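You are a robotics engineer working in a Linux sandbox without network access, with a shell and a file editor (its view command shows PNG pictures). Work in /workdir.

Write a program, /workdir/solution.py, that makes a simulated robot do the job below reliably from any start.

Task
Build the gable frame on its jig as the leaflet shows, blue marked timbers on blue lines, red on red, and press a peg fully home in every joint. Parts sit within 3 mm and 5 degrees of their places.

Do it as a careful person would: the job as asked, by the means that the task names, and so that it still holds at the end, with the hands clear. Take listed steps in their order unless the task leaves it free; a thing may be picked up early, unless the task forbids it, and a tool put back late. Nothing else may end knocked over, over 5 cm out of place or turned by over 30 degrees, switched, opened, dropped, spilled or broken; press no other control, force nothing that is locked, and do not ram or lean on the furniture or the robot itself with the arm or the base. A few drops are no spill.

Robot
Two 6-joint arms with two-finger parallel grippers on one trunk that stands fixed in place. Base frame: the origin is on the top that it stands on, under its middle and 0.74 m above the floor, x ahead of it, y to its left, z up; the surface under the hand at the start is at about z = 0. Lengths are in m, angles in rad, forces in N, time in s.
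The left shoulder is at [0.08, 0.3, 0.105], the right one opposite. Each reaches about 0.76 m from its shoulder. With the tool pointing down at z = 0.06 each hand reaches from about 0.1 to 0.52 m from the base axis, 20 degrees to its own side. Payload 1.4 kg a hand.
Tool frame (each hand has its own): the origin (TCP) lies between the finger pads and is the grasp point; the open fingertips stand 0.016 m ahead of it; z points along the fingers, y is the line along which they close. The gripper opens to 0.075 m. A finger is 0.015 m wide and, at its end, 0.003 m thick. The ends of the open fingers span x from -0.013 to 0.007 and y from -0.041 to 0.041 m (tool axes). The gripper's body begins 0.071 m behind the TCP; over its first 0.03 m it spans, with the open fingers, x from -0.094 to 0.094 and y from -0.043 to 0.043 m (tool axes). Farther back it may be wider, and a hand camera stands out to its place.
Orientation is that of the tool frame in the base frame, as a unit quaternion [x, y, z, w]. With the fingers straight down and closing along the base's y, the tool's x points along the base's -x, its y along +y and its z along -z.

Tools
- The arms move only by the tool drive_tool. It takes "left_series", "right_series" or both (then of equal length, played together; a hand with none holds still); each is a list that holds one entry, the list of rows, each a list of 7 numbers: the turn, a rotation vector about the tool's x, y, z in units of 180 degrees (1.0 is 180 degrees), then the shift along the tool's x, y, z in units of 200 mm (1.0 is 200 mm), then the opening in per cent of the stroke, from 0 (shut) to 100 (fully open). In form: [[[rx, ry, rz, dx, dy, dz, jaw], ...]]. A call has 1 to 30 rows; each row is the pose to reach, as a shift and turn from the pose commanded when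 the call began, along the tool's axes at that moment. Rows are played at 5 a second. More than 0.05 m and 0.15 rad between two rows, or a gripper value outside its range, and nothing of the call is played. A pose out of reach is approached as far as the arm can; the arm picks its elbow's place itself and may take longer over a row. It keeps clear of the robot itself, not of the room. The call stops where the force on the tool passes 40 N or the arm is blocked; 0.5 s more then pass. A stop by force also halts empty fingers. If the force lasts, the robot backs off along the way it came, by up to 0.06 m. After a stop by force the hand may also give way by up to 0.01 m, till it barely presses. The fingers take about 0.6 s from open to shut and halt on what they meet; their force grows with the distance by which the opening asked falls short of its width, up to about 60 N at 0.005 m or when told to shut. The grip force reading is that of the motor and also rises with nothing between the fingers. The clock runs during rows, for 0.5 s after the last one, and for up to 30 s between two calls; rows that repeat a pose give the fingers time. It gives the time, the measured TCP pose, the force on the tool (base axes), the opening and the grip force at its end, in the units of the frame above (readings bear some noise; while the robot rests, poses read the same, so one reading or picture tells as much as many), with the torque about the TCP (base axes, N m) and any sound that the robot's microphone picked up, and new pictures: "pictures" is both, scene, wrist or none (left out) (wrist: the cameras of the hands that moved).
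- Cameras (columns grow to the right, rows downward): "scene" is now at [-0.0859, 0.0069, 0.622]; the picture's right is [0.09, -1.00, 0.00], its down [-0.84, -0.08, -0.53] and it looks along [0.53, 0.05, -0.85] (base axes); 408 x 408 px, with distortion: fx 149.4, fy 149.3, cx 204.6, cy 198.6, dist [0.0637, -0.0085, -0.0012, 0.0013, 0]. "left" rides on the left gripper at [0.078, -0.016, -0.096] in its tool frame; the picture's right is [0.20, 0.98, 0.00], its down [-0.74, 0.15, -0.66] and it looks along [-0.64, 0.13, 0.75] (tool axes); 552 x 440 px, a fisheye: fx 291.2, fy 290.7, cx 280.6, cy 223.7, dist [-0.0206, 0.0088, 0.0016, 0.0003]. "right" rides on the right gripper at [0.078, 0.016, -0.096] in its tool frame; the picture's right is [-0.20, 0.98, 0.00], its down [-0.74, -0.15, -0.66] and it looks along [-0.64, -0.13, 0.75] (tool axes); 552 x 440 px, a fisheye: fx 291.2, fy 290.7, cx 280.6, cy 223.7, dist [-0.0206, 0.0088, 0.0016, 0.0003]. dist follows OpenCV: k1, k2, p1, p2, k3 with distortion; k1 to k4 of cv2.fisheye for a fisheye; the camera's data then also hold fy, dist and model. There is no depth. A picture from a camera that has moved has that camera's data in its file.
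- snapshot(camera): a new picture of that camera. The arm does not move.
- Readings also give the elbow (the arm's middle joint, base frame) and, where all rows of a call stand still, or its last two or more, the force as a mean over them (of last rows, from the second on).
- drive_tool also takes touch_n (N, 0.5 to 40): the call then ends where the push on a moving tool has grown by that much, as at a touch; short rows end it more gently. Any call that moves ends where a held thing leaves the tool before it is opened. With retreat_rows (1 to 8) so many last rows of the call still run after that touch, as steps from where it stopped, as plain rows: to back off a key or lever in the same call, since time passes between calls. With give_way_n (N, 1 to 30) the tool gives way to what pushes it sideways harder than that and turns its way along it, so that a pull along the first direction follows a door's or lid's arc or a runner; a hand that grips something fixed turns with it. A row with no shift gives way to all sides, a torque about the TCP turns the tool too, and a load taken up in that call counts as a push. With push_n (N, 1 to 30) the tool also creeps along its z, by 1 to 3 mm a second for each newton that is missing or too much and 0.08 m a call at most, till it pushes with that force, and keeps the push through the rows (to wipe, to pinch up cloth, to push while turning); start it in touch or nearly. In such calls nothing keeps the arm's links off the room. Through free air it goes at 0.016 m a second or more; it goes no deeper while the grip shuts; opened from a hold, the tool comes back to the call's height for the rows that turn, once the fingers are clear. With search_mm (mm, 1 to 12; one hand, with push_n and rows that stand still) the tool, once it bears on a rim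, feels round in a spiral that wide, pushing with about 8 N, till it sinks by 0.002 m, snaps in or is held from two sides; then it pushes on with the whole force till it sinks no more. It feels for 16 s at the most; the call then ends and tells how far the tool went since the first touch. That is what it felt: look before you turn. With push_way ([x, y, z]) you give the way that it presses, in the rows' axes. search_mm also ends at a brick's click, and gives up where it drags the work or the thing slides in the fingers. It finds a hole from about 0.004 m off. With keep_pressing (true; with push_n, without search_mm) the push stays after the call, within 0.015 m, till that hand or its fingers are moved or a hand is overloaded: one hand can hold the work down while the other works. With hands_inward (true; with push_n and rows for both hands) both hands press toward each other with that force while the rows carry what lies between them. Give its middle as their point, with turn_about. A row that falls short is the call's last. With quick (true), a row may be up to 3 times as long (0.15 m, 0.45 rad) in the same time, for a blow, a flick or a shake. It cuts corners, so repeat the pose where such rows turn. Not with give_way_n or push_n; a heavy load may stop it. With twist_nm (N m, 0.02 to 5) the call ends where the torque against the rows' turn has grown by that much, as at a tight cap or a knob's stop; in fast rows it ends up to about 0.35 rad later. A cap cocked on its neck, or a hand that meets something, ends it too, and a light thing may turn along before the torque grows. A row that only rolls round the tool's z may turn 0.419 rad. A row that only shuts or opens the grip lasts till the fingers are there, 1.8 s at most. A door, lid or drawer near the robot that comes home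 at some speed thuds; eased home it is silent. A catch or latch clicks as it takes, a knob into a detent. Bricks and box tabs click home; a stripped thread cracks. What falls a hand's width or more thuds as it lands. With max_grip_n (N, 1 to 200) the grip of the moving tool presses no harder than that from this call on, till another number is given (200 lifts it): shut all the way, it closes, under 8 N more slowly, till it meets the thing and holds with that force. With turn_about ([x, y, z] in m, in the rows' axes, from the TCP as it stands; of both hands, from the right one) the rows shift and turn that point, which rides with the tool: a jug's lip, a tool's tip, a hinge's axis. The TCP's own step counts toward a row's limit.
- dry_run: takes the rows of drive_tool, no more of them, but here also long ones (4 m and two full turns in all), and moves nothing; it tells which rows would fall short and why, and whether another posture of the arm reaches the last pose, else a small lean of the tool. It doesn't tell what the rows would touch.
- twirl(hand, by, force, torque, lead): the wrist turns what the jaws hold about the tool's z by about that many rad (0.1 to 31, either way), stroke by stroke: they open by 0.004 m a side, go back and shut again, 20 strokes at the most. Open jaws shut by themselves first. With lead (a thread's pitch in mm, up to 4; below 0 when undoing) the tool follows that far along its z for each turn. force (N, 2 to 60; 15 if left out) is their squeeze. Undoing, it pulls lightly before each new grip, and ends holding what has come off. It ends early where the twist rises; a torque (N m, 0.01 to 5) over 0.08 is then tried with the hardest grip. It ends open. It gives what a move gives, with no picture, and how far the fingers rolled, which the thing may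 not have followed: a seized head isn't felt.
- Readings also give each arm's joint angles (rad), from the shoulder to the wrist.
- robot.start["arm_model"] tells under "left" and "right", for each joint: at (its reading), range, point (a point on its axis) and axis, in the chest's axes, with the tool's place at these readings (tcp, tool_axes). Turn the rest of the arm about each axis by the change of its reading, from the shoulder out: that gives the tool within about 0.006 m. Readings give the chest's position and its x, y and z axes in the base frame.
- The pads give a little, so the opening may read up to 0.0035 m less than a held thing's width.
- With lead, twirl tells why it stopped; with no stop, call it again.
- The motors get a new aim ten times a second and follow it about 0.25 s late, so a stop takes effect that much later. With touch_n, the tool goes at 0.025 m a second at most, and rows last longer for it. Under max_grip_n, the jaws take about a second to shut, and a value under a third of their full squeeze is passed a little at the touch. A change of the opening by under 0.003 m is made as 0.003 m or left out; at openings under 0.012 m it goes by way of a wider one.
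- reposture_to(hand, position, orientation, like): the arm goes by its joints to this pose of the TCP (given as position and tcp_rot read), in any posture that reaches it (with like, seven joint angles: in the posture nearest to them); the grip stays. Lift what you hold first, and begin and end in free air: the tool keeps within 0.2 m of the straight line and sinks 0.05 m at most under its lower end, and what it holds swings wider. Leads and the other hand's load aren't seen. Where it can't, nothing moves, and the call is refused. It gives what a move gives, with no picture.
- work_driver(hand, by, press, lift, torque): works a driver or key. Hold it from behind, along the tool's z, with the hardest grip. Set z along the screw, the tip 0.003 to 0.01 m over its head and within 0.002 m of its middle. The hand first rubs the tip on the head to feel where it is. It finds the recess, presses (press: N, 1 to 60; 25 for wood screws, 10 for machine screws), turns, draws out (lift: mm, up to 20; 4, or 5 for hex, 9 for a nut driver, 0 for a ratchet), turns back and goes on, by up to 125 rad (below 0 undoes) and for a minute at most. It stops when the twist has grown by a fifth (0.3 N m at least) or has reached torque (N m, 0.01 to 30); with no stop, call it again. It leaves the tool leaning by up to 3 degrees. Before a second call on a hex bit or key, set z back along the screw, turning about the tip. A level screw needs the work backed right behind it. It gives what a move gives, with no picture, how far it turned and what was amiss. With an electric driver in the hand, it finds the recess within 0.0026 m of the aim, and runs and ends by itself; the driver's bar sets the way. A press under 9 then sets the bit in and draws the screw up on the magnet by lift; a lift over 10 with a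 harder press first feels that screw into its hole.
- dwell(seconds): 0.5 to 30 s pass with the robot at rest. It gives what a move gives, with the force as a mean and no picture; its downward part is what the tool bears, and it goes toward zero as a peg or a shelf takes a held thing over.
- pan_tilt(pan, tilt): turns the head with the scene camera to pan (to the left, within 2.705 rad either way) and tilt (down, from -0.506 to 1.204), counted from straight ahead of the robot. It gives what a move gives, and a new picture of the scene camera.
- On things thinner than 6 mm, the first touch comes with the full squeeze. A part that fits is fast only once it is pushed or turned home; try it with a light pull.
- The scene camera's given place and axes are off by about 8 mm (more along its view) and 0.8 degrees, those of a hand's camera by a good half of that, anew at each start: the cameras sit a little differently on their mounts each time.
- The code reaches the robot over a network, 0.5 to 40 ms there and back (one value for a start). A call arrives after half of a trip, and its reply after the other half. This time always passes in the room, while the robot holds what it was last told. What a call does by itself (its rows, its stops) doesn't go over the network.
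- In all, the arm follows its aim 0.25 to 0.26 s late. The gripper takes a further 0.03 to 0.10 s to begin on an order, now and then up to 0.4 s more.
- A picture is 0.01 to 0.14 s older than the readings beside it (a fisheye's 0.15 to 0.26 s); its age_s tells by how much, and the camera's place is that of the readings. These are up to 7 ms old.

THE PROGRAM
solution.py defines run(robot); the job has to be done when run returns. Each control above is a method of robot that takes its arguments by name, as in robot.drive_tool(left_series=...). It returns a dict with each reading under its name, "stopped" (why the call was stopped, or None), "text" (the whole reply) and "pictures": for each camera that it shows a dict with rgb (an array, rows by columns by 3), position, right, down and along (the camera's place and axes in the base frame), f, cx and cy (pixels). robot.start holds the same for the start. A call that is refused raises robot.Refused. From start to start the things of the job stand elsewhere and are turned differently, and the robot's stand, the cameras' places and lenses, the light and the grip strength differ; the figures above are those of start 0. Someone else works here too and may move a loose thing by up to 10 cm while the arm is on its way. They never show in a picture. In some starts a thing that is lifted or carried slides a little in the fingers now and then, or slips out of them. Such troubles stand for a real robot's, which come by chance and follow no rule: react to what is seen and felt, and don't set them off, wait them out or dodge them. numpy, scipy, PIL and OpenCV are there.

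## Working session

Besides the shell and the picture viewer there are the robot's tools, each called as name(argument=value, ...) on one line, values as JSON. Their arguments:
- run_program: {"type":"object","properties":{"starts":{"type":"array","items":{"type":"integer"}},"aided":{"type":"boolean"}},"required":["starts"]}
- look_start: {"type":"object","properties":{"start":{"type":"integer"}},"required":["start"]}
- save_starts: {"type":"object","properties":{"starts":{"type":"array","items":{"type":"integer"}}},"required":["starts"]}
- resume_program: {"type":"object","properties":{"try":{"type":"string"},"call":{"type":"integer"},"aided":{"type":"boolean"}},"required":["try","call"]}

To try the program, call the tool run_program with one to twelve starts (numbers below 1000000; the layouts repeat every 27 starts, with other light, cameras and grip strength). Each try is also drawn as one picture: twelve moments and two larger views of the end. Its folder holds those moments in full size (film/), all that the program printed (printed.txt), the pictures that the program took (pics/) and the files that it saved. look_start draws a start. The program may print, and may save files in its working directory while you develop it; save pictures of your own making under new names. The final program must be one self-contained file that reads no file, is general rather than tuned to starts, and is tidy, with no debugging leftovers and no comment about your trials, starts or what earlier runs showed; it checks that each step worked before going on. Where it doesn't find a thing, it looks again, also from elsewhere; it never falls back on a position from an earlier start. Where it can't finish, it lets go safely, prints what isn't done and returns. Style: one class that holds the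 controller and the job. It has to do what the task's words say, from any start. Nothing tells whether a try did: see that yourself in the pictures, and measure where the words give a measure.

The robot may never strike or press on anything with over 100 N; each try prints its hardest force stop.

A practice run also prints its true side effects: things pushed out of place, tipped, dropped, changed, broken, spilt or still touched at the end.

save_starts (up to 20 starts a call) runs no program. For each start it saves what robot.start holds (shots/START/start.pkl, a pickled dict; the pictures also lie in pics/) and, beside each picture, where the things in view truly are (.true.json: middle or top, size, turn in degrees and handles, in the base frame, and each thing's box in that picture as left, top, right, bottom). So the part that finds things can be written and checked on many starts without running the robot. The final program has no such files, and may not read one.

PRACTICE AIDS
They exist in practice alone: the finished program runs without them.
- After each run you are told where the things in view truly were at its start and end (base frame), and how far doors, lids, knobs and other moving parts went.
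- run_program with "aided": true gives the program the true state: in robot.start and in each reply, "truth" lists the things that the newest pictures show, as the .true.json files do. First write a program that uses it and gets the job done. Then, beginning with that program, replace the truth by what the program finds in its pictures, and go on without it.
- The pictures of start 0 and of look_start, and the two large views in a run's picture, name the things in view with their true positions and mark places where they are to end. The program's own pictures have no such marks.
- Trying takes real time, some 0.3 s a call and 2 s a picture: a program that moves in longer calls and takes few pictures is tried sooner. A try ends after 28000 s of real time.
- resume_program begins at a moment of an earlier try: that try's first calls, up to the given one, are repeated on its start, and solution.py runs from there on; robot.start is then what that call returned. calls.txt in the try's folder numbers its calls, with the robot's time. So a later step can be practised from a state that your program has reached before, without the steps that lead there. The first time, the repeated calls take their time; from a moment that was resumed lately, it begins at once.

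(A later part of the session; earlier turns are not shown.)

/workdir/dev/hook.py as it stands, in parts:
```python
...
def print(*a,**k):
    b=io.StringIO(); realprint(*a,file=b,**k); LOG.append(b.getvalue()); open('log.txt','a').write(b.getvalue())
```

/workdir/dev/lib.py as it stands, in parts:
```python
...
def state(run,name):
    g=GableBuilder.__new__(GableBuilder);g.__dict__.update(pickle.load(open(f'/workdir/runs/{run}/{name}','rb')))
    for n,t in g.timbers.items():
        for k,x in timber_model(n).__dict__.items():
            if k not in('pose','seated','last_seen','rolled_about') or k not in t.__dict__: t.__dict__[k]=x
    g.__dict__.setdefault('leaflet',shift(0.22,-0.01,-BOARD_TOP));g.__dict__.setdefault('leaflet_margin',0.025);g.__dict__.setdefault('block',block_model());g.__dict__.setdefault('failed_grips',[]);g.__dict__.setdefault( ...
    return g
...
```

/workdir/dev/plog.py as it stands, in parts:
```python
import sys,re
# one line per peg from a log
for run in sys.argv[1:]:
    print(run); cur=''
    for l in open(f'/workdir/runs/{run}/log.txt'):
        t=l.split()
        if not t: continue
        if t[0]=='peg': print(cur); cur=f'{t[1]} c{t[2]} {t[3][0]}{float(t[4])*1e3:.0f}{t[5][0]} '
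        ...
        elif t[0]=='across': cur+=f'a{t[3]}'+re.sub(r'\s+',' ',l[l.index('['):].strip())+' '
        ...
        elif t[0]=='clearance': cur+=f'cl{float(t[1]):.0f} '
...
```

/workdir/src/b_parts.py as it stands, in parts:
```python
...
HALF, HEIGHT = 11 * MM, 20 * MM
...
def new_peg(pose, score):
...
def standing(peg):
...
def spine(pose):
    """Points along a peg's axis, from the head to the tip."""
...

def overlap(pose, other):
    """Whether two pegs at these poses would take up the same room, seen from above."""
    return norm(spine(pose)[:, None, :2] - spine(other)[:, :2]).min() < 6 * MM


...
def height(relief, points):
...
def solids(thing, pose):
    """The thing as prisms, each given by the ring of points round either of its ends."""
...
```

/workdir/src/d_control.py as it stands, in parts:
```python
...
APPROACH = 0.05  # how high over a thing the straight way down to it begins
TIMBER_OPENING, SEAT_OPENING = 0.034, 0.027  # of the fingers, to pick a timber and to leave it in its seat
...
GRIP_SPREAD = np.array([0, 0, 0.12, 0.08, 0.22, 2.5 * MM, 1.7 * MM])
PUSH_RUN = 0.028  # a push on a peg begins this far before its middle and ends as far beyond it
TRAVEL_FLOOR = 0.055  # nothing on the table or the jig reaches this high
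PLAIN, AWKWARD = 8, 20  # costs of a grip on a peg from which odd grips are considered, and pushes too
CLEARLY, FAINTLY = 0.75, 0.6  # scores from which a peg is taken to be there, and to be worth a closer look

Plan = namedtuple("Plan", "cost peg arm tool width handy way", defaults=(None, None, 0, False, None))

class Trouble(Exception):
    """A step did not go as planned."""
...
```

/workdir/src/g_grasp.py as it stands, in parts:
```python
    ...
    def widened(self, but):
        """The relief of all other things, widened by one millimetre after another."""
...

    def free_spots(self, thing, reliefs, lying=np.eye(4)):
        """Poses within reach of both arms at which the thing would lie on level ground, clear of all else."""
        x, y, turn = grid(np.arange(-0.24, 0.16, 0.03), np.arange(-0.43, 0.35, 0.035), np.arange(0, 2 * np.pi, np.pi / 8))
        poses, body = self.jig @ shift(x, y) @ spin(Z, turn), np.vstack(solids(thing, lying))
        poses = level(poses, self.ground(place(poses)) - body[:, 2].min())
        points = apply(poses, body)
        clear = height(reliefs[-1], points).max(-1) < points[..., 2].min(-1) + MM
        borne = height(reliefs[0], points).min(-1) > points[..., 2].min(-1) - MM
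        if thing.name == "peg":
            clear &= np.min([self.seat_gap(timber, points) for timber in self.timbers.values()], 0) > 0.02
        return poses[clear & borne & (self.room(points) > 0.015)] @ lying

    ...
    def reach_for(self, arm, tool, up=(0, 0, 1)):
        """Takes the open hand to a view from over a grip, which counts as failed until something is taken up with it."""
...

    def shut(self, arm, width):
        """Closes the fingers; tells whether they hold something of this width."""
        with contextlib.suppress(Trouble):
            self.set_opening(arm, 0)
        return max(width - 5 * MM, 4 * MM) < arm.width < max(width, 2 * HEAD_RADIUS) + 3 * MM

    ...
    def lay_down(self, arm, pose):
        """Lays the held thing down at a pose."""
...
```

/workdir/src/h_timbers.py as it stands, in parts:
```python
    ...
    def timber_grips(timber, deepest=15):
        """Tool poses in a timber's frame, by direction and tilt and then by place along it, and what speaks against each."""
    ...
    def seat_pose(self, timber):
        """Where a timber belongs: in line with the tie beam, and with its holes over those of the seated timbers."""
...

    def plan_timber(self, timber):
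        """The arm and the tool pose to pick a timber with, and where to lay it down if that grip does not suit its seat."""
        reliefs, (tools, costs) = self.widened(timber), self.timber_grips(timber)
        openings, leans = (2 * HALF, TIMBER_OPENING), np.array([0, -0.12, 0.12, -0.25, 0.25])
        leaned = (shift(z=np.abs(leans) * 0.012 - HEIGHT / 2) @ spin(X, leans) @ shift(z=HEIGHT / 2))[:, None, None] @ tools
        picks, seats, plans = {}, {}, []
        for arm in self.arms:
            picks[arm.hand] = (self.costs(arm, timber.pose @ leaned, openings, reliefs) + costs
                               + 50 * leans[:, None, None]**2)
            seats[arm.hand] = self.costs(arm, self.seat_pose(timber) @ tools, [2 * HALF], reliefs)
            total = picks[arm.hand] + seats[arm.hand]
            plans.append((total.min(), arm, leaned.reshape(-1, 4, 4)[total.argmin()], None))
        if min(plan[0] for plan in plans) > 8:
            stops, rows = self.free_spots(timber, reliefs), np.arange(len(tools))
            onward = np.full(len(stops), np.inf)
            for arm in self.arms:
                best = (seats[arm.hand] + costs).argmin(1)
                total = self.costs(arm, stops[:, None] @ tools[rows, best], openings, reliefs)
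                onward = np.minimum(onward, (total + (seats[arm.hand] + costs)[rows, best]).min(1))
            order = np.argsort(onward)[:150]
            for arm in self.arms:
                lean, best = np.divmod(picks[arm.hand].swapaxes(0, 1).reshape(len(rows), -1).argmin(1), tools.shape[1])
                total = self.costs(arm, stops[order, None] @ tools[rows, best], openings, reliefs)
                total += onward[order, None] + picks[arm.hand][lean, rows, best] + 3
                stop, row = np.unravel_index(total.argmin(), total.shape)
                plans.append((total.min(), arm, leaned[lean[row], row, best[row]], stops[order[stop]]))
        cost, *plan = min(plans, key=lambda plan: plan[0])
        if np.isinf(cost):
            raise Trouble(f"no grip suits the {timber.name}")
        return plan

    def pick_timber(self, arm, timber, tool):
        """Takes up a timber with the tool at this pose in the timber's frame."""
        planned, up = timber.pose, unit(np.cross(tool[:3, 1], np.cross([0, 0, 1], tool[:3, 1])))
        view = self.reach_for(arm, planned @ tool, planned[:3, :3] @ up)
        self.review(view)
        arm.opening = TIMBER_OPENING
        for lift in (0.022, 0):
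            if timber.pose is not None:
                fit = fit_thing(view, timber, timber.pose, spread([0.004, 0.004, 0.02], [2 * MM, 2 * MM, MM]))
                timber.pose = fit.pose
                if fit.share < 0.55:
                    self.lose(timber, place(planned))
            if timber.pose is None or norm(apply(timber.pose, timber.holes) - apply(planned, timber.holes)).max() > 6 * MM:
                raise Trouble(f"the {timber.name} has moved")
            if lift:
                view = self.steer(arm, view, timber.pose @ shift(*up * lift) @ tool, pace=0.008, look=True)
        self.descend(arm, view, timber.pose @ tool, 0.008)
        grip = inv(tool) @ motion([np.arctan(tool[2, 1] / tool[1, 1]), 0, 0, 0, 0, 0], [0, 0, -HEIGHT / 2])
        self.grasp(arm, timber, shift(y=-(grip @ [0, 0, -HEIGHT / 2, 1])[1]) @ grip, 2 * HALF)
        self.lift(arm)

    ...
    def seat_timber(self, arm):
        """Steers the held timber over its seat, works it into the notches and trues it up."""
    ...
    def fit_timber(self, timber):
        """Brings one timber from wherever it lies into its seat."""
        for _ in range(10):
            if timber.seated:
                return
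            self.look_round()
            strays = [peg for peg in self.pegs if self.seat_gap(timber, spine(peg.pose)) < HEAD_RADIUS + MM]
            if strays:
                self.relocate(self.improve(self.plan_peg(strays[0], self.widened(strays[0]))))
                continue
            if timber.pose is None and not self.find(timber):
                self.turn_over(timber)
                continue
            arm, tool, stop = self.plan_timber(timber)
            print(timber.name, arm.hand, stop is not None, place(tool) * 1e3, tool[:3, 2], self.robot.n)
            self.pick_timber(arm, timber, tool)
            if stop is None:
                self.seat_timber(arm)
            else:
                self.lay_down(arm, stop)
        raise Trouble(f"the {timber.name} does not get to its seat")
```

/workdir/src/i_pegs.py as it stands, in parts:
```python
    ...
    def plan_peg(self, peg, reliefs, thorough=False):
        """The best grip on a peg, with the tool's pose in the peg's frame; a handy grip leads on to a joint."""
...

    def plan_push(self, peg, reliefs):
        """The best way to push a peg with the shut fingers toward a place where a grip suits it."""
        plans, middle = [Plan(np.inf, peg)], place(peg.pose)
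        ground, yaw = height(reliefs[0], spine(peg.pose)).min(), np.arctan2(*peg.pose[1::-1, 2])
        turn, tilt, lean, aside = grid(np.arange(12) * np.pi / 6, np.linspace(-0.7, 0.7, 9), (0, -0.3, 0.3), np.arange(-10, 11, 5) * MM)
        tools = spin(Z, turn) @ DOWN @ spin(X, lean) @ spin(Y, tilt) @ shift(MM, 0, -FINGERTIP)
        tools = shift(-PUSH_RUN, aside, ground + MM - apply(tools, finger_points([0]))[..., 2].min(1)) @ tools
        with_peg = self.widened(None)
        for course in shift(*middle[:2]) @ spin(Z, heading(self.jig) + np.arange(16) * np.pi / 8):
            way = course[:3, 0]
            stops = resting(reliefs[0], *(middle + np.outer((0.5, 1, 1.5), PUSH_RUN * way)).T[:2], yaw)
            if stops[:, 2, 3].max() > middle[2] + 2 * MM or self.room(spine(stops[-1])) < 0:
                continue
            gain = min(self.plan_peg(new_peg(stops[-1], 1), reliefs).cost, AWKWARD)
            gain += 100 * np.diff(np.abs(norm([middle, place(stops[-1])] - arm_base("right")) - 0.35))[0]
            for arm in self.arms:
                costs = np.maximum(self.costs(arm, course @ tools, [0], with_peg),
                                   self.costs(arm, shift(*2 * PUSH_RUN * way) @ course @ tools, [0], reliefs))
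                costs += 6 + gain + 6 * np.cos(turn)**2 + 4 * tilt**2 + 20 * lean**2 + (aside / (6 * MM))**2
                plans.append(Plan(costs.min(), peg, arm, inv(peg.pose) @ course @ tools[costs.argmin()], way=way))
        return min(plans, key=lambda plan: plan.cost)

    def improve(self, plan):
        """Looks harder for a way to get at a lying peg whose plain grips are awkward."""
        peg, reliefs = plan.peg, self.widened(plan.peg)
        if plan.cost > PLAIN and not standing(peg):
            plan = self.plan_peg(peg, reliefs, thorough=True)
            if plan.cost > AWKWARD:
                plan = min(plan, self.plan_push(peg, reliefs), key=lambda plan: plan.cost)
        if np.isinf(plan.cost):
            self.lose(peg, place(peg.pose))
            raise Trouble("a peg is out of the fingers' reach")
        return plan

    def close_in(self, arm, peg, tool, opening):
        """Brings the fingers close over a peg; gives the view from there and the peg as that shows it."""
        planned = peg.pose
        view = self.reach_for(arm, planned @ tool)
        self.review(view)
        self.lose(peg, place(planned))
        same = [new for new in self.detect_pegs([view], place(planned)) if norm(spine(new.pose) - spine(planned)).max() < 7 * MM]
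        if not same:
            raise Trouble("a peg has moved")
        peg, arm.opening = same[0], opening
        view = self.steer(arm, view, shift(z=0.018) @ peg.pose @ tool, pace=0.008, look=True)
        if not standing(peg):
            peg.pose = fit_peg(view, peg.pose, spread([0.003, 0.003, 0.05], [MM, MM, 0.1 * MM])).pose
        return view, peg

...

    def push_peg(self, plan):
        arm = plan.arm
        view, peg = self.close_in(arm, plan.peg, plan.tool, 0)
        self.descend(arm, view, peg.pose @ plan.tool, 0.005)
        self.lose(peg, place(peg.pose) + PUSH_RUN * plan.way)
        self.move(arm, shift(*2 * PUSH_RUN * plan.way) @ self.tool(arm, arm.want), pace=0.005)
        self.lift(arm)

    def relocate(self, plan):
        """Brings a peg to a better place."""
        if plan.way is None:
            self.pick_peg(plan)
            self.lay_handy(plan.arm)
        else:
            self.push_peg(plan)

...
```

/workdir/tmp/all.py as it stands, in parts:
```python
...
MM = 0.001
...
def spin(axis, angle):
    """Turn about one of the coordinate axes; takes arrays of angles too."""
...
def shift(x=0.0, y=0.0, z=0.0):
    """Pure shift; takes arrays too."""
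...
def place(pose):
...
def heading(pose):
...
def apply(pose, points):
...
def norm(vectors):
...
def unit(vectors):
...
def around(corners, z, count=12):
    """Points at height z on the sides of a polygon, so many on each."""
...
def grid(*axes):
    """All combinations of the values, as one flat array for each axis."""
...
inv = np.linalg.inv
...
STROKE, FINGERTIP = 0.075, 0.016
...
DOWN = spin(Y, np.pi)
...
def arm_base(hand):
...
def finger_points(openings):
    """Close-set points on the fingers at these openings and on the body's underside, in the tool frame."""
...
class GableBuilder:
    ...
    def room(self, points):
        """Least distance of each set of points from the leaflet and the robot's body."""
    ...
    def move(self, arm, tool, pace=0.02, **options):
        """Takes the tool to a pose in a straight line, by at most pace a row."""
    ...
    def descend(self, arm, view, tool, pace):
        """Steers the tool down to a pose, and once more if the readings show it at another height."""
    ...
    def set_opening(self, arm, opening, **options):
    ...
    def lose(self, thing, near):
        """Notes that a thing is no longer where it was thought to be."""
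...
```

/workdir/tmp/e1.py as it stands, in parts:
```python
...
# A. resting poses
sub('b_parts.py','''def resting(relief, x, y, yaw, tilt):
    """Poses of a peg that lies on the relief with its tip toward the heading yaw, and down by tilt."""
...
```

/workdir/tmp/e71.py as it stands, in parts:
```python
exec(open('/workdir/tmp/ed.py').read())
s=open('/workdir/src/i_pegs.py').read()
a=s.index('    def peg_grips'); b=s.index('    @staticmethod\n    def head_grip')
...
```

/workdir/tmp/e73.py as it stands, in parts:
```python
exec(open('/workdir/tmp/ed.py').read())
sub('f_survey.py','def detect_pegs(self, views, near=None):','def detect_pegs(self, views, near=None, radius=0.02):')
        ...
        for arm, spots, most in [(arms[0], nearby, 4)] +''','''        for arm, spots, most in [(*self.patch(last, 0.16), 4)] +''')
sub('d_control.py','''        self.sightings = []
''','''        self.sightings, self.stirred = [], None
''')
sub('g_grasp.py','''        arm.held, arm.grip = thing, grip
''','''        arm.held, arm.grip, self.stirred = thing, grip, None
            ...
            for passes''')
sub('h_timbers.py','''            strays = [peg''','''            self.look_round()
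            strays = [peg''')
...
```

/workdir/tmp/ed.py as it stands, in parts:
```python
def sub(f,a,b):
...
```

run_program(starts=[0,1,4,6,11,14], aided=true)

```text
start 0: the program ran to its end; ended at 1727 s after 820 calls; force stops 0; side effects: none; picture: runs/039_start0/film.png
truly, at the start (base frame, m): tie beam middle [0.402, 0.338, 0.01], turned 1.0 degrees; collar beam middle [0.293, 0.577, 0.01], turned -66.0 degrees; blue marked post middle [0.234, 0.447, 0.01], turned 0.0 degrees; blue marked brace middle [0.398, -0.404, 0.01], turned -6.0 degrees; blue marked rafter middle [0.437, -0.159, 0.01], turned 2.0 degrees; red marked post middle [0.397, -0.206, 0.01], turned -1.0 degrees; red marked brace middle [0.483, 0.461, 0.01], turned 1.0 degrees; red marked rafter middle [0.374, 0.398, 0.01], turned 1.0 degrees; oak peg middle [0.229, -0.351, 0.007], turned 133.0 degrees; oak peg middle [0.182, 0.027, 0.007], turned 62.0 degrees; oak peg middle [0.345, -0.253, 0.007], turned 35.0 degrees; oak peg middle [0.417, -0.257, 0.007], turned -13.0 degrees; oak peg middle [0.207, -0.117, 0.011], turned 170.0 degrees; oak peg middle [0.628, -0.206, 0.007], turned -38.0 degrees; oak peg middle [0.285, -0.402, 0.007], turned 139.0 degrees; oak peg middle [0.512, -0.256, 0.007], turned -92.0 degrees
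truly, at the end (base frame, m): tie beam middle [0.368, 0.081, 0.022], turned -90.0 degrees; collar beam middle [0.44, 0.081, 0.022], turned -90.0 degrees; blue marked post middle [0.306, 0.186, 0.022], turned 0.0 degrees; blue marked brace middle [0.336, 0.153, 0.022], turned -45.0 degrees; blue marked rafter middle [0.431, 0.169, 0.022], turned -45.0 degrees; red marked post middle [0.306, -0.024, 0.022], turned 0.0 degrees; red marked brace middle [0.336, 0.008, 0.022], turned 45.0 degrees; red marked rafter middle [0.431, -0.007, 0.022], turned 45.0 degrees; oak peg middle [0.44, 0.159, 0.03], turned 48.0 degrees; oak peg middle [0.368, -0.024, 0.03], turned 20.0 degrees; oak peg middle [0.518, 0.081, 0.03], turned 43.0 degrees; oak peg middle [0.441, 0.003, 0.031], turned 28.0 degrees; peg block middle [0.375, -0.31, 0.013], turned -90.0 degrees; folded work shorts middle [0.202, -0.76, 0.024], turned 1.0 degrees; folded work shorts middle [0.21, -0.766, 0.008], turned -1.0 degrees; leaflet middle [0.681, 0.09, 0.133], turned -90.0 degrees
TROUBLE the fingers missed the peg 364
TROUBLE the fingers missed the peg 374
TROUBLE a peg has moved 518
TROUBLE a peg has moved 679
TROUBLE a peg has moved 735
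TROUBLE a peg has moved 758
 8 11 820

start 1: the program ran to its end; ended at 485 s after 150 calls; force stops 0; side effects: none; picture: runs/039_start1/film.png
truly, at the start (base frame, m): tie beam middle [0.353, 0.339, 0.01], turned -2.0 degrees; collar beam middle [0.46, 0.571, 0.01], turned 15.0 degrees; blue marked post middle [0.238, 0.472, 0.01], turned 13.0 degrees; blue marked brace middle [0.257, -0.221, 0.01], turned -1.0 degrees; blue marked rafter middle [0.348, -0.173, 0.01], turned -1.0 degrees; red marked post middle [0.448, -0.218, 0.01], turned 4.0 degrees; red marked brace middle [0.452, 0.461, 0.01], turned 18.0 degrees; red marked rafter middle [0.375, 0.385, 0.01], turned 0.0 degrees; oak peg middle [0.665, -0.311, 0.007], turned -69.0 degrees; oak peg middle [0.12, -0.199, 0.007], turned -81.0 degrees; oak peg middle [0.61, -0.184, 0.007], turned 90.0 degrees; oak peg middle [0.391, -0.267, 0.007], turned -9.0 degrees; oak peg middle [0.43, -0.371, 0.007], turned 64.0 degrees; oak peg middle [0.341, -0.262, 0.007], turned 3.0 degrees; oak peg middle [0.652, -0.189, 0.007], turned 106.0 degrees; oak peg middle [0.155, -0.26, 0.007], turned 176.0 degrees
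truly, at the end (base frame, m): tie beam middle [0.369, 0.08, 0.022], turned -90.0 degrees; collar beam middle [0.46, 0.571, 0.01], turned 15.0 degrees; blue marked post middle [0.302, 0.403, 0.01], turned -1.0 degrees; blue marked brace middle [0.257, -0.221, 0.01], turned -1.0 degrees; blue marked rafter middle [0.348, -0.173, 0.01], turned -1.0 degrees; red marked post middle [0.448, -0.218, 0.01], turned 4.0 degrees; red marked brace middle [0.452, 0.461, 0.01], turned 18.0 degrees; red marked rafter middle [0.286, 0.379, 0.01], turned -1.0 degrees; oak peg middle [0.12, -0.199, 0.007], turned -81.0 degrees; oak peg middle [0.61, -0.184, 0.007], turned 90.0 degrees; oak peg middle [0.391, -0.267, 0.007], turned -9.0 degrees; oak peg middle [0.43, -0.371, 0.007], turned 64.0 degrees; oak peg middle [0.133, -0.346, 0.007], turned 11.0 degrees; oak peg middle [0.341, -0.262, 0.007], turned 3.0 degrees; oak peg middle [0.652, -0.189, 0.007], turned 106.0 degrees; oak peg middle [0.155, -0.26, 0.007], turned 176.0 degrees
TROUBLE the left arm stopped short (stopped in row 6 (left hand): the held thing left the tool; the commanded
TROUBLE no grip suits the blue post 111
TROUBLE no grip suits the blue post 113
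TROUBLE no grip suits the blue post 115
TROUBLE no grip suits the blue post 117
TROUBLE no grip suits the blue post 119
TROUBLE no grip suits the blue post 121
TROUBLE no grip suits the blue post 123
TROUBLE no grip suits the blue post 125
TROUBLE no grip suits the blue post 127
TROUBLE no grip suits the blue post 129
TROUBLE no grip suits the blue post 131
TROUBLE no grip suits the blue post 133
TROUBLE no grip suits the blue post 135
TROUBLE no grip suits the blue post 137
TROUBLE no grip suits the blue post 139
TROUBLE no grip suits the blue post 141
TROUBLE no grip suits the blue post 143
TROUBLE no grip suits the blue post 145
TROUBLE no grip suits the blue post 147
Stopped: no grip suits the blue post.
 1 0 150

start 4: the program ran to its end; ended at 515 s after 169 calls; force stops 0; side effects: none; picture: runs/039_start4/film.png
truly, at the start (base frame, m): tie beam middle [0.397, 0.324, 0.01], turned -5.0 degrees; collar beam middle [0.433, 0.538, 0.01], turned 100.0 degrees; blue marked post middle [0.292, 0.452, 0.01], turned 20.0 degrees; blue marked brace middle [0.279, -0.223, 0.01], turned -2.0 degrees; blue marked rafter middle [0.362, -0.158, 0.01], turned 0.0 degrees; red marked post middle [0.575, -0.265, 0.01], turned 103.0 degrees; red marked rafter middle [0.375, 0.385, 0.01], turned 0.0 degrees; oak peg middle [0.441, -0.404, 0.007], turned -3.0 degrees; oak peg middle [0.189, -0.276, 0.007], turned -126.0 degrees; oak peg middle [0.549, -0.134, 0.006], turned -66.0 degrees; oak peg middle [0.136, -0.242, 0.007], turned -57.0 degrees; oak peg middle [0.521, -0.284, 0.007], turned -82.0 degrees; oak peg middle [0.384, -0.213, 0.007], turned 160.0 degrees; oak peg middle [0.147, -0.172, 0.007], turned -101.0 degrees; oak peg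 middle [0.281, -0.458, 0.007], turned 74.0 degrees; peg block middle [0.375, -0.31, 0.013], turned -90.0 degrees
truly, at the end (base frame, m): tie beam middle [0.369, 0.08, 0.022], turned -90.0 degrees; collar beam middle [0.433, 0.538, 0.01], turned 100.0 degrees; blue marked post middle [0.307, 0.185, 0.022], turned 0.0 degrees; blue marked brace middle [0.279, -0.223, 0.01], turned -2.0 degrees; blue marked rafter middle [0.362, -0.158, 0.01], turned 0.0 degrees; red marked post middle [0.649, -0.254, 0.01], turned 100.0 degrees; red marked brace middle [0.628, 0.486, 0.01], turned 166.0 degrees; red marked rafter middle [0.375, 0.385, 0.01], turned 0.0 degrees; oak peg middle [0.57, -0.429, 0.007], turned 30.0 degrees; oak peg middle [0.441, -0.404, 0.007], turned -3.0 degrees; oak peg middle [0.189, -0.276, 0.007], turned -126.0 degrees; oak peg middle [0.549, -0.134, 0.006], turned -66.0 degrees; oak peg middle [0.136, -0.242, 0.007], turned -57.0 degrees; oak peg middle [0.521, -0.284, 0.007], turned -82.0 degrees; oak peg middle [0.169, -0.322, 0.007], turned -167.0 degrees; oak peg middle [0.384, -0.213, 0.007], turned 160.0 degrees
TROUBLE the red post has moved 122
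TROUBLE no grip suits the red post 124
TROUBLE no grip suits the red post 126
TROUBLE no grip suits the red post 128
TROUBLE no grip suits the red post 130
TROUBLE no grip suits the red post 132
TROUBLE no grip suits the red post 134
TROUBLE no grip suits the red post 136
TROUBLE no grip suits the red post 138
TROUBLE no grip suits the red post 140
TROUBLE no grip suits the red post 142
TROUBLE no grip suits the red post 144
TROUBLE no grip suits the red post 147
TROUBLE no grip suits the red post 150
TROUBLE no grip suits the red post 153
TROUBLE no grip suits the red post 156
TROUBLE no grip suits the red post 159
TROUBLE no grip suits the red post 162
TROUBLE no grip suits the red post 164
TROUBLE no grip suits the red post 166
Stopped: no grip suits the red post.
 2 0 169

start 6: the program ran to its end; ended at 1598 s after 735 calls; force stops 0; side effects: none; picture: runs/039_start6/film.png
truly, at the start (base frame, m): tie beam middle [0.412, 0.325, 0.01], turned -1.0 degrees; collar beam middle [0.385, 0.606, 0.01], turned 174.0 degrees; blue marked post middle [0.251, 0.493, 0.01], turned -32.0 degrees; blue marked brace middle [0.218, -0.222, 0.01], turned -11.0 degrees; blue marked rafter middle [0.375, -0.17, 0.01], turned 0.0 degrees; red marked post middle [0.572, -0.229, 0.01], turned -173.0 degrees; red marked brace middle [0.447, 0.454, 0.01], turned 2.0 degrees; red marked rafter middle [0.394, 0.38, 0.01], turned 2.0 degrees; oak peg middle [0.244, -0.417, 0.007], turned -5.0 degrees; oak peg middle [0.189, -0.35, 0.007], turned 141.0 degrees; oak peg middle [0.408, -0.229, 0.007], turned 66.0 degrees; oak peg middle [0.325, -0.141, 0.006], turned -111.0 degrees; oak peg middle [0.296, -0.405, 0.007], turned 80.0 degrees; oak peg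 middle [0.46, -0.129, 0.014], turned -68.0 degrees; oak peg middle [0.347, -0.44, 0.007], turned -156.0 degrees; oak peg middle [0.523, -0.324, 0.007], turned -3.0 degrees
truly, at the end (base frame, m): tie beam middle [0.368, 0.081, 0.022], turned -90.0 degrees; collar beam middle [0.44, 0.08, 0.022], turned -90.0 degrees; blue marked post middle [0.306, 0.185, 0.022], turned 0.0 degrees; blue marked brace middle [0.336, 0.153, 0.022], turned -45.0 degrees; blue marked rafter middle [0.43, 0.168, 0.022], turned -45.0 degrees; red marked post middle [0.306, -0.025, 0.022], turned 0.0 degrees; red marked brace middle [0.336, 0.008, 0.022], turned 45.0 degrees; red marked rafter middle [0.43, -0.007, 0.022], turned 45.0 degrees; oak peg middle [0.44, 0.002, 0.03], turned 55.0 degrees; oak peg middle [0.368, -0.025, 0.03], turned 161.0 degrees; oak peg middle [0.44, 0.158, 0.03], turned 73.0 degrees; oak peg middle [0.518, 0.081, 0.03], turned 88.0 degrees; peg block middle [0.375, -0.31, 0.013], turned -90.0 degrees; folded work shorts middle [0.202, -0.76, 0.024], turned 1.0 degrees; folded work shorts middle [0.21, -0.766, 0.008], turned -1.0 degrees
TROUBLE a peg has moved 571
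TROUBLE a peg has moved 676
 8 11 735

start 11: the program ran to its end; ended at 1547 s after 716 calls; force stops 0; side effects: none; picture: runs/039_start11/film.png
truly, at the start (base frame, m): tie beam middle [0.388, 0.264, 0.01], turned -1.0 degrees; collar beam middle [0.38, 0.504, 0.01], turned 150.0 degrees; blue marked post middle [0.192, 0.336, 0.01], turned 15.0 degrees; blue marked brace middle [0.293, -0.278, 0.01], turned 3.0 degrees; blue marked rafter middle [0.374, -0.232, 0.01], turned 2.0 degrees; red marked post middle [0.483, -0.281, 0.01], turned -5.0 degrees; red marked brace middle [0.556, 0.383, 0.01], turned -10.0 degrees; red marked rafter middle [0.458, 0.324, 0.01], turned -1.0 degrees; oak peg middle [0.168, -0.107, 0.007], turned 104.0 degrees; oak peg middle [0.17, -0.253, 0.007], turned 111.0 degrees; oak peg middle [0.207, -0.425, 0.007], turned -65.0 degrees; oak peg middle [0.669, -0.238, 0.007], turned -76.0 degrees; oak peg middle [0.269, -0.443, 0.007], turned 22.0 degrees; oak peg middle [0.622, -0.254, 0.007], turned 149.0 degrees; oak peg middle [0.165, -0.345, 0.007], turned 100.0 degrees; oak peg middle [0.551, -0.186, 0.007], turned -18.0 degrees
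truly, at the end (base frame, m): tie beam middle [0.368, 0.031, 0.022], turned -90.0 degrees; collar beam middle [0.44, 0.03, 0.022], turned -90.0 degrees; blue marked post middle [0.306, 0.136, 0.022], turned 0.0 degrees; blue marked brace middle [0.336, 0.103, 0.022], turned -45.0 degrees; blue marked rafter middle [0.431, 0.118, 0.022], turned -45.0 degrees; red marked post middle [0.306, -0.075, 0.022], turned 0.0 degrees; red marked brace middle [0.336, -0.042, 0.022], turned 45.0 degrees; red marked rafter middle [0.43, -0.057, 0.022], turned 45.0 degrees; oak peg middle [0.368, 0.181, 0.03], turned 84.0 degrees; oak peg middle [0.518, 0.031, 0.03], turned 39.0 degrees; oak peg middle [0.368, -0.12, 0.031], turned 48.0 degrees; oak peg middle [0.368, -0.074, 0.03], turned 65.0 degrees; oak peg middle [0.368, 0.071, 0.03], turned 34.0 degrees; oak peg middle [0.303, 0.135, 0.03], turned 85.0 degrees; oak peg middle [0.303, -0.074, 0.03], turned -122.0 degrees; oak peg middle [0.44, 0.108, 0.03], turned 46.0 degrees
TROUBLE the red post has moved 127
 8 11 716

start 14: the program ran to its end; ended at 1741 s after 815 calls; force stops 0; side effects: none; picture: runs/039_start14/film.png
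truly, at the start (base frame, m): tie beam middle [0.41, 0.323, 0.01], turned 0.0 degrees; collar beam middle [0.176, 0.472, 0.01], turned 179.0 degrees; blue marked post middle [0.295, 0.593, 0.01], turned -50.0 degrees; blue marked brace middle [0.285, -0.225, 0.01], turned 0.0 degrees; blue marked rafter middle [0.334, -0.181, 0.01], turned 2.0 degrees; red marked post middle [0.583, -0.192, 0.01], turned 12.0 degrees; red marked brace middle [0.554, 0.482, 0.01], turned -109.0 degrees; red marked rafter middle [0.31, 0.396, 0.01], turned 12.0 degrees; oak peg middle [0.211, -0.368, 0.007], turned 54.0 degrees; oak peg middle [0.564, -0.275, 0.007], turned 128.0 degrees; oak peg middle [0.586, -0.331, 0.007], turned 14.0 degrees; oak peg middle [0.367, -0.364, 0.006], turned -101.0 degrees; oak peg middle [0.567, -0.066, 0.006], turned -17.0 degrees; oak peg middle [0.466, -0.328, 0.025], turned 54.0 degrees; oak peg middle [0.272, -0.394, 0.007], turned -101.0 degrees; oak peg middle [0.515, -0.305, 0.007], turned 80.0 degrees
truly, at the end (base frame, m): tie beam middle [0.368, 0.081, 0.022], turned -90.0 degrees; collar beam middle [0.44, 0.081, 0.022], turned -90.0 degrees; blue marked post middle [0.306, 0.186, 0.022], turned 0.0 degrees; blue marked brace middle [0.336, 0.153, 0.022], turned -45.0 degrees; blue marked rafter middle [0.431, 0.169, 0.022], turned -45.0 degrees; red marked post middle [0.306, -0.024, 0.022], turned 0.0 degrees; red marked brace middle [0.336, 0.008, 0.022], turned 45.0 degrees; red marked rafter middle [0.431, -0.007, 0.022], turned 45.0 degrees; oak peg middle [0.518, 0.081, 0.03], turned 134.0 degrees; oak peg middle [0.368, -0.069, 0.03], turned 19.0 degrees; oak peg middle [0.44, 0.159, 0.03], turned 73.0 degrees; oak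 peg middle [0.44, 0.003, 0.03], turned 50.0 degrees; oak peg middle [0.368, -0.024, 0.03], turned 21.0 degrees; peg block middle [0.375, -0.31, 0.013], turned -90.0 degrees; folded work shorts middle [0.202, -0.76, 0.024], turned 1.0 degrees; folded work shorts middle [0.21, -0.766, 0.008], turned -1.0 degrees
TROUBLE a peg does not find its hole 553
TROUBLE a peg has moved 565
TROUBLE the fingers missed the peg 700
TROUBLE a peg has moved 776
 8 11 815
```

```bash
cd /workdir; cat > tmp/e74.py <<'E'
exec(open('/workdir/tmp/ed.py').read())
import re
s=open('/workdir/src/i_pegs.py').read()
a=s.index('    def plan_push'); b=s.index('    def close_in')
new='''    def improve(self, plan):
        """Looks harder for a way to get at a lying peg whose plain grips are awkward."""
        peg, reliefs = plan.thing, self.widened(plan.thing)
        if plan.cost > PLAIN and not standing(peg):
            plan = self.plan_peg(peg, reliefs, thorough=True)
            plan = self.or_push(plan, reliefs, lambda pose: self.plan_peg(new_peg(pose, 1), reliefs).cost)
        return self.feasible(plan)

'''
s=s[:a]+new+s[b:]
a=s.index('    def push_peg'); b=s.index('    def relocate')
s=s[:a]+s[b:]
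s=s.replace('self.push_peg(plan)','self.push(plan)').replace('plan.peg','plan.thing')
open('/workdir/src/i_pegs.py','w').write(s)
sub('g_grasp.py','''    def free_spots(''','''    def or_push(self, plan, reliefs, grip_cost):
        """The plan for a grip or, if that is awkward, for a push to a pose whose grip_cost is lower."""
        if plan.cost < AWKWARD:
            return plan
        thing, plans, core = plan.thing, [plan], keel(plan.thing)
        body, middle, ground = np.vstack(solids(thing, thing.pose)), core.mean(0), height(reliefs[0], core).min()
        turn, tilt, lean, aside, gap, high = self.rng.triangular(-1, 0, 1, (6, 1200)) * np.c_[[1.6, 1, 1, 0.012, 0.03, 1]]
        tools = spin(Z, turn + np.pi * (np.arange(1200) + 0.5)) @ DOWN @ spin(X, lean) @ spin(Y, tilt) @ shift(MM, 0, -FINGERTIP)
        clear = ground + np.maximum(2 * np.abs(high) * (middle[2] - ground - 4 * MM), 0) + MM
        tools = shift(-0.012 - np.abs(gap), aside, clear - apply(tools, finger_points([0]))[..., 2].min(1)) @ tools
        styles = 6 * np.sin(turn)**2 + 4 * tilt**2 + 8 * lean**2 + (aside / (6 * MM))**2 + 60 * np.abs(gap)
        if thing.name == "peg":
            courses = grid(heading(self.jig) + np.arange(16) * np.pi / 8, [0.042]).T
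        else:
            courses = grid(heading(thing.pose) + np.arange(4) * np.pi / 2, (0.04, 0.07, 0.11)).T
        with_thing = self.widened(None)
        for (angle, length), arm in itertools.product(courses, self.arms):
            way = length * spin(Z, angle)[:3, 0]
            swept = core + np.multiply.outer(np.linspace(0.2, 1, 9), way)[:, None]
            radii = norm([middle, middle + way] - arm_base(arm.hand))
            if (height(reliefs[0], swept) > swept[..., 2] + MM).any() or self.room(body + way) < -5 * MM or radii[0] > 0.68:
                continue
            starts = shift(*middle[:2]) @ spin(Z, angle) @ shift(((body - middle) @ unit(way)).min()) @ tools
            runs = np.outer(length + 0.006 + np.abs(gap), unit(way))
            costs = styles + np.maximum(self.costs(arm, starts, [0], with_thing),
                                        self.costs(arm, shift(*runs.T) @ starts, [0], reliefs))
            cost = 6 + costs.min() + min(grip_cost(shift(*way) @ thing.pose), AWKWARD) + 30 * length
            cost += 60 * np.diff(np.abs(radii - 0.35))[0]
            plans.append(Plan(cost, thing, arm, inv(thing.pose) @ starts[costs.argmin()], way=runs[costs.argmin()]))
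        return min(plans, key=lambda plan: plan.cost)

    def feasible(self, plan):
        if np.isinf(plan.cost):
            self.lose(plan.thing, place(plan.thing.pose))
            raise Trouble(f"no grip suits the {plan.thing.name}")
        return plan

    def free_spots(''')
sub('g_grasp.py','''    def shut(self''','''    def push(self, plan):
        """Pushes a thing along with the shut fingers."""
        arm, tool = plan.arm, plan.thing.pose @ plan.tool
        self.reach_for(arm, tool)
        self.lose(plan.thing, place(plan.thing.pose) + 0.7 * plan.way)
        self.descend(arm, self.set_opening(arm, 0, look=True), tool, 0.006)
        self.move(arm, shift(*plan.way) @ self.tool(arm, arm.want), pace=0.006)
        self.move(arm, shift(*-0.01 * unit(plan.way), ) @ shift(z=APPROACH) @ self.tool(arm, arm.want), pace=0.01)

    def shut(self''')
sub('g_grasp.py','shift(*-0.01 * unit(plan.way), ) @ shift(z=APPROACH)','shift(*(0, 0, APPROACH) - 0.015 * unit(plan.way))')
sub('b_parts.py','''def overlap(''','''def keel(thing):
    """Points within a peg or a timber at half its height."""
    return spine(thing.pose) if thing.name == "peg" else apply(thing.pose, around(thing.outline * (1, 0.7), -HEIGHT / 2, 24))


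def overlap(''')
sub('d_control.py','''PUSH_RUN = 0.028  # a push on a peg begins this far before its middle and ends as far beyond it
''','')
sub('d_control.py','''Plan = namedtuple("Plan", "cost peg arm tool width handy way", defaults=(None, None, 0, False, None))''',
'''# A way to get at a thing, with the tool's pose in the thing's frame. A peg is gripped with a width, and a handy grip
# leads on to a joint; a timber may have a stop on the way to its seat; a push has a way.
Plan = namedtuple("Plan", "cost thing arm tool width handy stop way", defaults=(None, None, 0, False, None, None))''')
sub('d_control.py','costs of a grip on a peg from which','costs of a grip from which')
s=open('/workdir/src/h_timbers.py').read()
a=s.index('    def plan_timber'); b=s.index('    def pick_timber')
new='''    def plan_timber(self, timber):
        """The best way to get at a timber, with a stop to lay it down at if the grip does not suit its seat."""
        def pick_costs(arm, pose):
            return np.array([self.costs(arm, pose @ poses, openings, reliefs) + costs + 60 * lean**2
                             for lean, poses in zip(leans, leaned)])

        def grip_cost(pose):
            return min((self.costs(arm, pose @ tools, openings, reliefs) + costs).min() for arm in self.arms)

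        reliefs, (tools, costs) = self.widened(timber), self.timber_grips(timber)
        openings, leans = (2 * HALF, TIMBER_OPENING), np.array([0, -0.12, 0.12, -0.25, 0.25, -0.38, 0.38])
        leaned = (shift(z=np.abs(leans) * 0.012 - HEIGHT / 2) @ spin(X, leans) @ shift(z=HEIGHT / 2))[:, None, None] @ tools
        picks, seats, plans = {}, {}, []
        for arm in self.arms:
            picks[arm.hand] = pick_costs(arm, timber.pose)
            seats[arm.hand] = self.costs(arm, self.seat_pose(timber) @ tools, [2 * HALF], reliefs)
            total = picks[arm.hand] + seats[arm.hand]
            plans.append(Plan(total.min(), timber, arm, leaned.reshape(-1, 4, 4)[total.argmin()]))
        if min(plan.cost for plan in plans) > PLAIN:
            stops, rows = self.free_spots(timber, reliefs), np.arange(len(tools))
            onward = np.full(len(stops), np.inf)
            for arm in self.arms:
                best = (seats[arm.hand] + costs).argmin(1)
                total = self.costs(arm, stops[:, None] @ tools[rows, best], openings, reliefs)
                onward = np.minimum(onward, (total + (seats[arm.hand] + costs)[rows, best]).min(1))
            order = np.argsort(onward)[:150]
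            for arm in self.arms:
                lean, best = np.divmod(picks[arm.hand].swapaxes(0, 1).reshape(len(rows), -1).argmin(1), tools.shape[1])
                total = self.costs(arm, stops[order, None] @ tools[rows, best], openings, reliefs)
                total += onward[order, None] + picks[arm.hand][lean, rows, best] + 3
                stop, row = np.unravel_index(total.argmin(), total.shape)
                plans.append(Plan(total.min(), timber, arm, leaned[lean[row], row, best[row]], stop=stops[order[stop]]))
        plan = min(plans, key=lambda plan: plan.cost)
        if grip_cost(timber.pose) > PLAIN:
            plan = self.or_push(plan, reliefs, grip_cost)
        return self.feasible(plan)

'''
s=s[:a]+new+s[b:]
open('/workdir/src/h_timbers.py','w').write(s)
sub('h_timbers.py','''            arm, tool, stop = self.plan_timber(timber)
            print(timber.name, arm.hand, stop is not None, place(tool) * 1e3, tool[:3, 2], self.robot.n)
            self.pick_timber(arm, timber, tool)
            if stop is None:
                self.seat_timber(arm)
            else:
                self.lay_down(arm, stop)
''','''            plan = self.plan_timber(timber)
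            print('timber', timber.name, round(plan.cost, 1), plan.arm.hand, plan.stop is not None, place(plan.tool) * 1e3, plan.tool[:3, 2], plan.way, self.robot.n)
            if plan.way is not None:
                self.push(plan)
                continue
            self.pick_timber(plan.arm, timber, plan.tool)
            if plan.stop is None:
                self.seat_timber(plan.arm)
            else:
                self.lay_down(plan.arm, plan.stop)
''')
E
python3 tmp/e74.py; cat > tmp/t78.py <<'E'
exec(open('/workdir/dev/lib.py').read())
for run,st,name in (('039_start1','trouble113.pkl','blue post'),('039_start4','trouble126.pkl','red post')):
    g=state(run,st); g.robot=SimpleNamespace(n=0); T=g.timbers[name]
    for k in range(3):
        t=time.time(); p=g.plan_timber(T)
        print(run,round(time.time()-t,1),place(T.pose),round(p.cost,1),p.arm.hand,place(p.tool),p.tool[:3,2],p.tool[:3,1],p.way,p.stop is not None)
        g.failed_grips+=[T.pose@p.tool]*2
for run,xy in (('036_start14',(562,-59)),('036_start13',(160,-327))):
    g=state(run,'t7.pkl'); g.robot=SimpleNamespace(n=0); g.failed_grips=[]
    peg=min(g.pegs,key=lambda p:norm(place(p.pose)[:2]*1e3-xy))
    for k in range(3):
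        t=time.time(); p=g.improve(g.plan_peg(peg,g.widened(peg)))
        print(run,round(time.time()-t,1),round(p.cost,1),p.arm.hand,p.width,place(p.tool),p.way); g.failed_grips+=[peg.pose@p.tool]*2
E
/usr/bin/time -f %MkB python3 tmp/t78.py
```

```text
bash: /usr/bin/time: No such file or directory
```

```bash
cd /workdir; echo "import resource; print(resource.getrusage(0).ru_maxrss/1e3,'MB')" >> tmp/t78.py; python3 tmp/t78.py; for s in 0 6 11 14; do echo == $s; python3 dev/plog.py 039_start$s; done
```

```text
039_start1 10.4 [0.285 0.4   0.02 ] 8.1 left [-0.094  0.004  0.001] [-0.035  0.014 -0.999] [-0.989 -0.148  0.032] [ 0.125 -0.002  0.   ] False
039_start1 7.3 [0.285 0.4   0.02 ] 8.2 left [-0.092  0.009  0.002] [ 0.068 -0.405 -0.912] [-0.994  0.052 -0.097] [ 0.122 -0.002  0.   ] False
039_start1 10.0 [0.285 0.4   0.02 ] 8.2 left [-0.088  0.001 -0.002] [-0.035  0.066 -0.997] [-0.959  0.279  0.052] [ 0.119 -0.002  0.   ] False
039_start4 10.0 [ 0.642 -0.256  0.021] 12.0 right [0.022 0.004 0.005] [ 0.149 -0.367 -0.918] [ 0.     0.929 -0.371] None False
039_start4 7.0 [ 0.642 -0.256  0.021] 12.5 right [-0.031  0.004  0.006] [-0.149 -0.367 -0.918] [ 0.     0.929 -0.371] None False
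039_start4 5.9 [ 0.642 -0.256  0.021] 16.4 right [0.031 0.004 0.006] [-0.296 -0.354 -0.887] [-0.    -0.929  0.371] None True
036_start14 3.3 26.3 right 0 [-0.014 -0.013 -0.019] [ 0.021 -0.048  0.   ]
036_start14 2.5 26.6 right 0 [-0.031 -0.004  0.048] [0.02 0.05 0.  ]
036_start14 2.6 29.9 right 0 [-0.015 -0.014 -0.027] [ 0.001 -0.053  0.   ]
036_start13 3.4 16.3 right 0.008 [-0.015 -0.004  0.015] None
036_start13 3.6 16.4 right 0.035 [-0.012 -0.006  0.003] None
036_start13 2.7 18.5 right 0.013000000000000001 [-0.014 -0.001 -0.004] None
516.74 MB
== 0
039_start0

242 c0.7 r8T J0,-150 t0.26 a1.0[-0.1 -0. -5.8] E0(-1.6,-2.1) h-3.1 cl2 chk0.86:-0.1 
271 c0.7 r8T J0,150 t0.26 a1.0[-0.8 0. -0.1] E1(-1.0,-0.8) h0.2 cl4 chk0.95:-0.3 
308 c1.0 r8T J72,-78 t0.26 a1.0[-2.1 -0. 3.1] E0(-1.2,9.8) h9.7 ! -3.8 cl14 chk0.19:5.5 
343 c-17.6 l13T chk0.24:-8.3 ! cl8 chk0.29:0.8 
356 c-17.6 l13T chk0.24:1.5 
  **TROUBLE the fingers missed the peg 364** 
366 c-17.3 l13T chk0.57:0.9 
  **TROUBLE the fingers missed the peg 374** 
376 c-17.2 l13T chk0.71:1.4 ! cl6 chk0.76:1.3 
389 c1.0 r8T J72,78 t0.26 a1.0[-5.2 -0. -1.5] E2(-4.9,-1.0) h-0.5 cl3 chk0.76:-0.2 
432 c1.2 r8T J0,-40 t0.26 a1.0[-2.3 0. 2.1] E4(-1.0,0.8) h0.3 cl5 chk0.86:-0.3 
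486 c1.2 r8T J0,40 t0.26 a1.0[-0.3 0. 0. ] E0(0.3,1.7) h-2.4 cl7 chk0.95:-0.4 
515 c3.0 r8T 
  **TROUBLE a peg has moved 518** 
524 c3.4 r8T J-65,-105 t0.26 a0.91[ 0.5 -0. -2.6] E0(-0.1,-2.8) h-2.3 cl2 chk0.95:-0.7 
552 c1.6 r8T J-65,105 t0.26 a1.0[ 0.8 -0. 0.1] E1(0.1,-2.7) h-0.1 cl2 chk0.9:-0.1 
586 c8.3 r35F 
599 c0.7 r8T J0,-105 t0.26 a0.91[-2.3 -0. -1.3] E4(-1.6,-1.9) h0.2 cl3 chk0.86:1.4 
652 c-17.8 l13T chk0.86:1.1 cl5 chk0.86:0.8 
664 c7.8 r13F 
677 c0.8 r8T 
  **TROUBLE a peg has moved 679** 
686 c6.0 r13F 
698 c0.8 r8T J0,105 t0.26 a0.82[-1.6 -0. -0.4] E1(-1.9,-0.2) h0.2 cl4 chk0.86:0.2 
732 c8.4 r13F 
  **TROUBLE a peg has moved 735** 
742 c8.4 l13F 
755 c0.7 r8T 
  **TROUBLE a peg has moved 758** 
765 c0.7 r8T J150,0 t0.4 a1.0[-0.3 -0. -0. ] E3(0.4,-4.0) h0.6 cl1 chk0.71:0.3 
== 6
039_start6

259 c0.7 r8T J0,-150 t0.26 a0.91[ 1. -0. -2.2] E2(-0.6,-2.3) h-0.4 cl2 chk1.0:-0.6 
302 c0.7 r8T J0,150 t0.26 a1.0[-0.8 -0. -4.2] E1(-2.0,-4.4) h cl0 chk0.95:-0.6 
339 c0.8 r8T J72,-78 t0.26 a1.0[-2.1 -0. -1.7] E1(-2.0,-3.2) h-0.2 cl1 chk0.95:-0.4 
375 c1.5 r8T J72,78 t0.26 a0.91[-1.4 -0. -1. ] E1(-0.7,-2.8) h0.7 cl2 chk0.9:0.2 
407 c1.7 r8T J0,-40 t0.26 a1.0[ 0.4 -0. 0.8] E2(1.2,4.1) h-2.5 cl9 chk0.86:0.1 
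452 c3.5 r8T J0,40 t0.26 a0.78[ 0.6 -0. 0.6] E0(0.9,0.4) h-0.2 cl5 chk0.86:0.4 
480 c7.0 r13F 
493 c0.7 r8T J-65,-105 t0.26 a1.0[-0.3 -0. -0.2] E0(-0.6,-0.3) h cl4 chk1.0:-0.4 
521 c1.2 r8T J-65,105 t0.26 a1.0[-1.4 -0. -1.9] E1(-1.8,-2.5) h-0.1 cl2 chk1.0:-0.1 
556 c7.8 r13F 
569 c0.7 r8T 
  **TROUBLE a peg has moved 571** 
578 c1.2 r8T J0,-105 t0.26 a0.8[-0.9 -0. 1.3] E2(0.2,-0.0) h-0.4 cl5 chk0.76:1. 
618 c1.1 r8T J0,105 t0.26 a0.75[-1.5 -0. -1.8] E2(0.1,-0.8) h-0.6 cl4 chk0.95:-0.6 
660 c12.2 l13F 
673 c0.8 r8T 
  **TROUBLE a peg has moved 676** 
682 c1.5 r8T J150,0 t0.4 a1.0[-0.5 -0. -0.2] E3(-0.2,0.8) h-1.3 cl5 chk0.67:0.2 
== 11
039_start11

  **TROUBLE the red post has moved 127** 
286 c-17.9 r13T J-65,-105 t0.26000000000000006 E3(0.8,-1.6) h cl3 chk1.0:-1.2 
325 c0.7 r8T J0,-150 t0.4 a1.0[-2.1 -0. -1.4] E2(-1.8,-0.7) h-0.2 cl3 chk1.0:-0.5 
363 c0.7 r8T J0,150 t0.26 a1.0[-2. -0. -3.4] E0(-2.0,-2.0) h-0.2 cl2 chk1.0:0. 
390 c0.8 r8T J72,-78 t0.4 a1.0[-2.5 -0. -2.2] E2(-2.2,1.1) h-3.1 cl5 chk0.9:-0. 
432 c1.0 r8T J72,78 t0.26 a0.89[ 0.2 -0. -0.1] E0(0.9,1.8) h-1.2 cl7 chk0.95:0. 
459 c3.7 r8T J0,-40 t0.26 a1.0[-0.6 -0. -2.9] E0(-0.4,-2.8) h cl2 chk0.95:0.2 
486 c6.9 r13F 
499 c0.7 r8T J0,40 t0.26 a1.0[-2.2 -0. -1.7] E0(-1.7,-0.2) h-1.9 cl4 chk0.95:-0. 
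527 c7.3 r8F 
540 c0.8 r8T J-65,105 t0.26 a1.0[-1. -0. -2.3] E0(-2.0,-3.4) h cl1 chk1.0:-0.5 
568 c7.4 r8F 
581 c0.8 r8T J0,-105 t0.4 a1.0[-2.9 0. 0. ] E3(-2.1,-0.4) h0.9 cl4 chk0.95:-0.1 
630 c7.5 r8T J0,105 t0.26 a1.0[-4.6 0. 2.9] E0(-3.4,5.7) h-1.4 cl9 chk0.9:1. 
658 c10.0 r35F 
671 c0.9 r8T J150,0 t0.55 a1.0[0.2 0. 0.7] E2(-0.3,0.4) h-1.7 cl5 chk0.9:-0.5 
== 14
039_start14

232 c-17.9 r13T J-65,-105 t0.26 E7(-1.7,1.0) h-1.6 cl5 chk1.0:-0.2 
300 c0.7 r8T J0,-150 t0.26 a0.91[ 0.5 -0. -0.5] E0(0.6,1.3) h-2.7 cl6 chk1.0:-0.7 
328 c0.7 r8T J0,150 t0.26 a1.0[-0.2 -0. 0.5] E1(-0.0,-0.1) h cl5 chk0.95:-0.4 
363 c1.0 r8T J72,-78 t0.26 a0.75[-1. 0. -1.2] E2(-0.9,-0.4) h cl4 chk0.76:-0.1 
405 c1.4 r8T J72,78 t0.26 a0.9[-0.7 -0. -2.8] E1(-0.7,-3.9) h-0.1 cl1 chk1.0:-0.3 
437 c1.6 r8T J0,-40 t0.26 a0.88[-1.8 0. -2. ] E2(-1.9,-2.3) h-0.2 cl2 chk0.81:0.7 
478 c3.9 r8T J0,40 t0.26 a1.0[-1.9 -0. 0. ] 
  **TROUBLE a peg does not find its hole 553** 
562 c6.0 r13F 
  **TROUBLE a peg has moved 565** 
572 c6.6 r13F 
585 c0.9 r8T J0,40 t0.26 a0.91[-0.5 -0. -1.7] E0(-0.2,2.3) h-5.1 cl7 chk1.0:0.2 
611 c1.2 r8T J-65,105 t0.26 a0.8[-1.2 0. 0.4] E2(-0.9,-0.5) h0.1 cl4 chk1.0:-0. 
652 c7.5 r8F 
665 c0.8 r8T J0,-105 t0.26 a1.0[ 0.2 -0. -0.2] E0(0.6,-0.3) h-0.2 cl5 chk0.9:0.8 
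691 c16.4 r35F 
  **TROUBLE the fingers missed the peg 700** 
707 c8.3 r13F 
719 c0.7 r8T J0,105 t0.26 a1.0[-1. -0. -0.3] E1(-0.1,0.3) h-1.2 cl5 chk0.95:0.2 
750 c28.5 r0F 
761 c29.4 r13F 
774 c0.8 r8T 
  **TROUBLE a peg has moved 776** 
783 c1.2 r8T J150,0 t0.4 a1.0[-0.5 -0. -0.9] E0(-0.9,-1.1) h-0.3 cl3 chk0.86:0.3 
```

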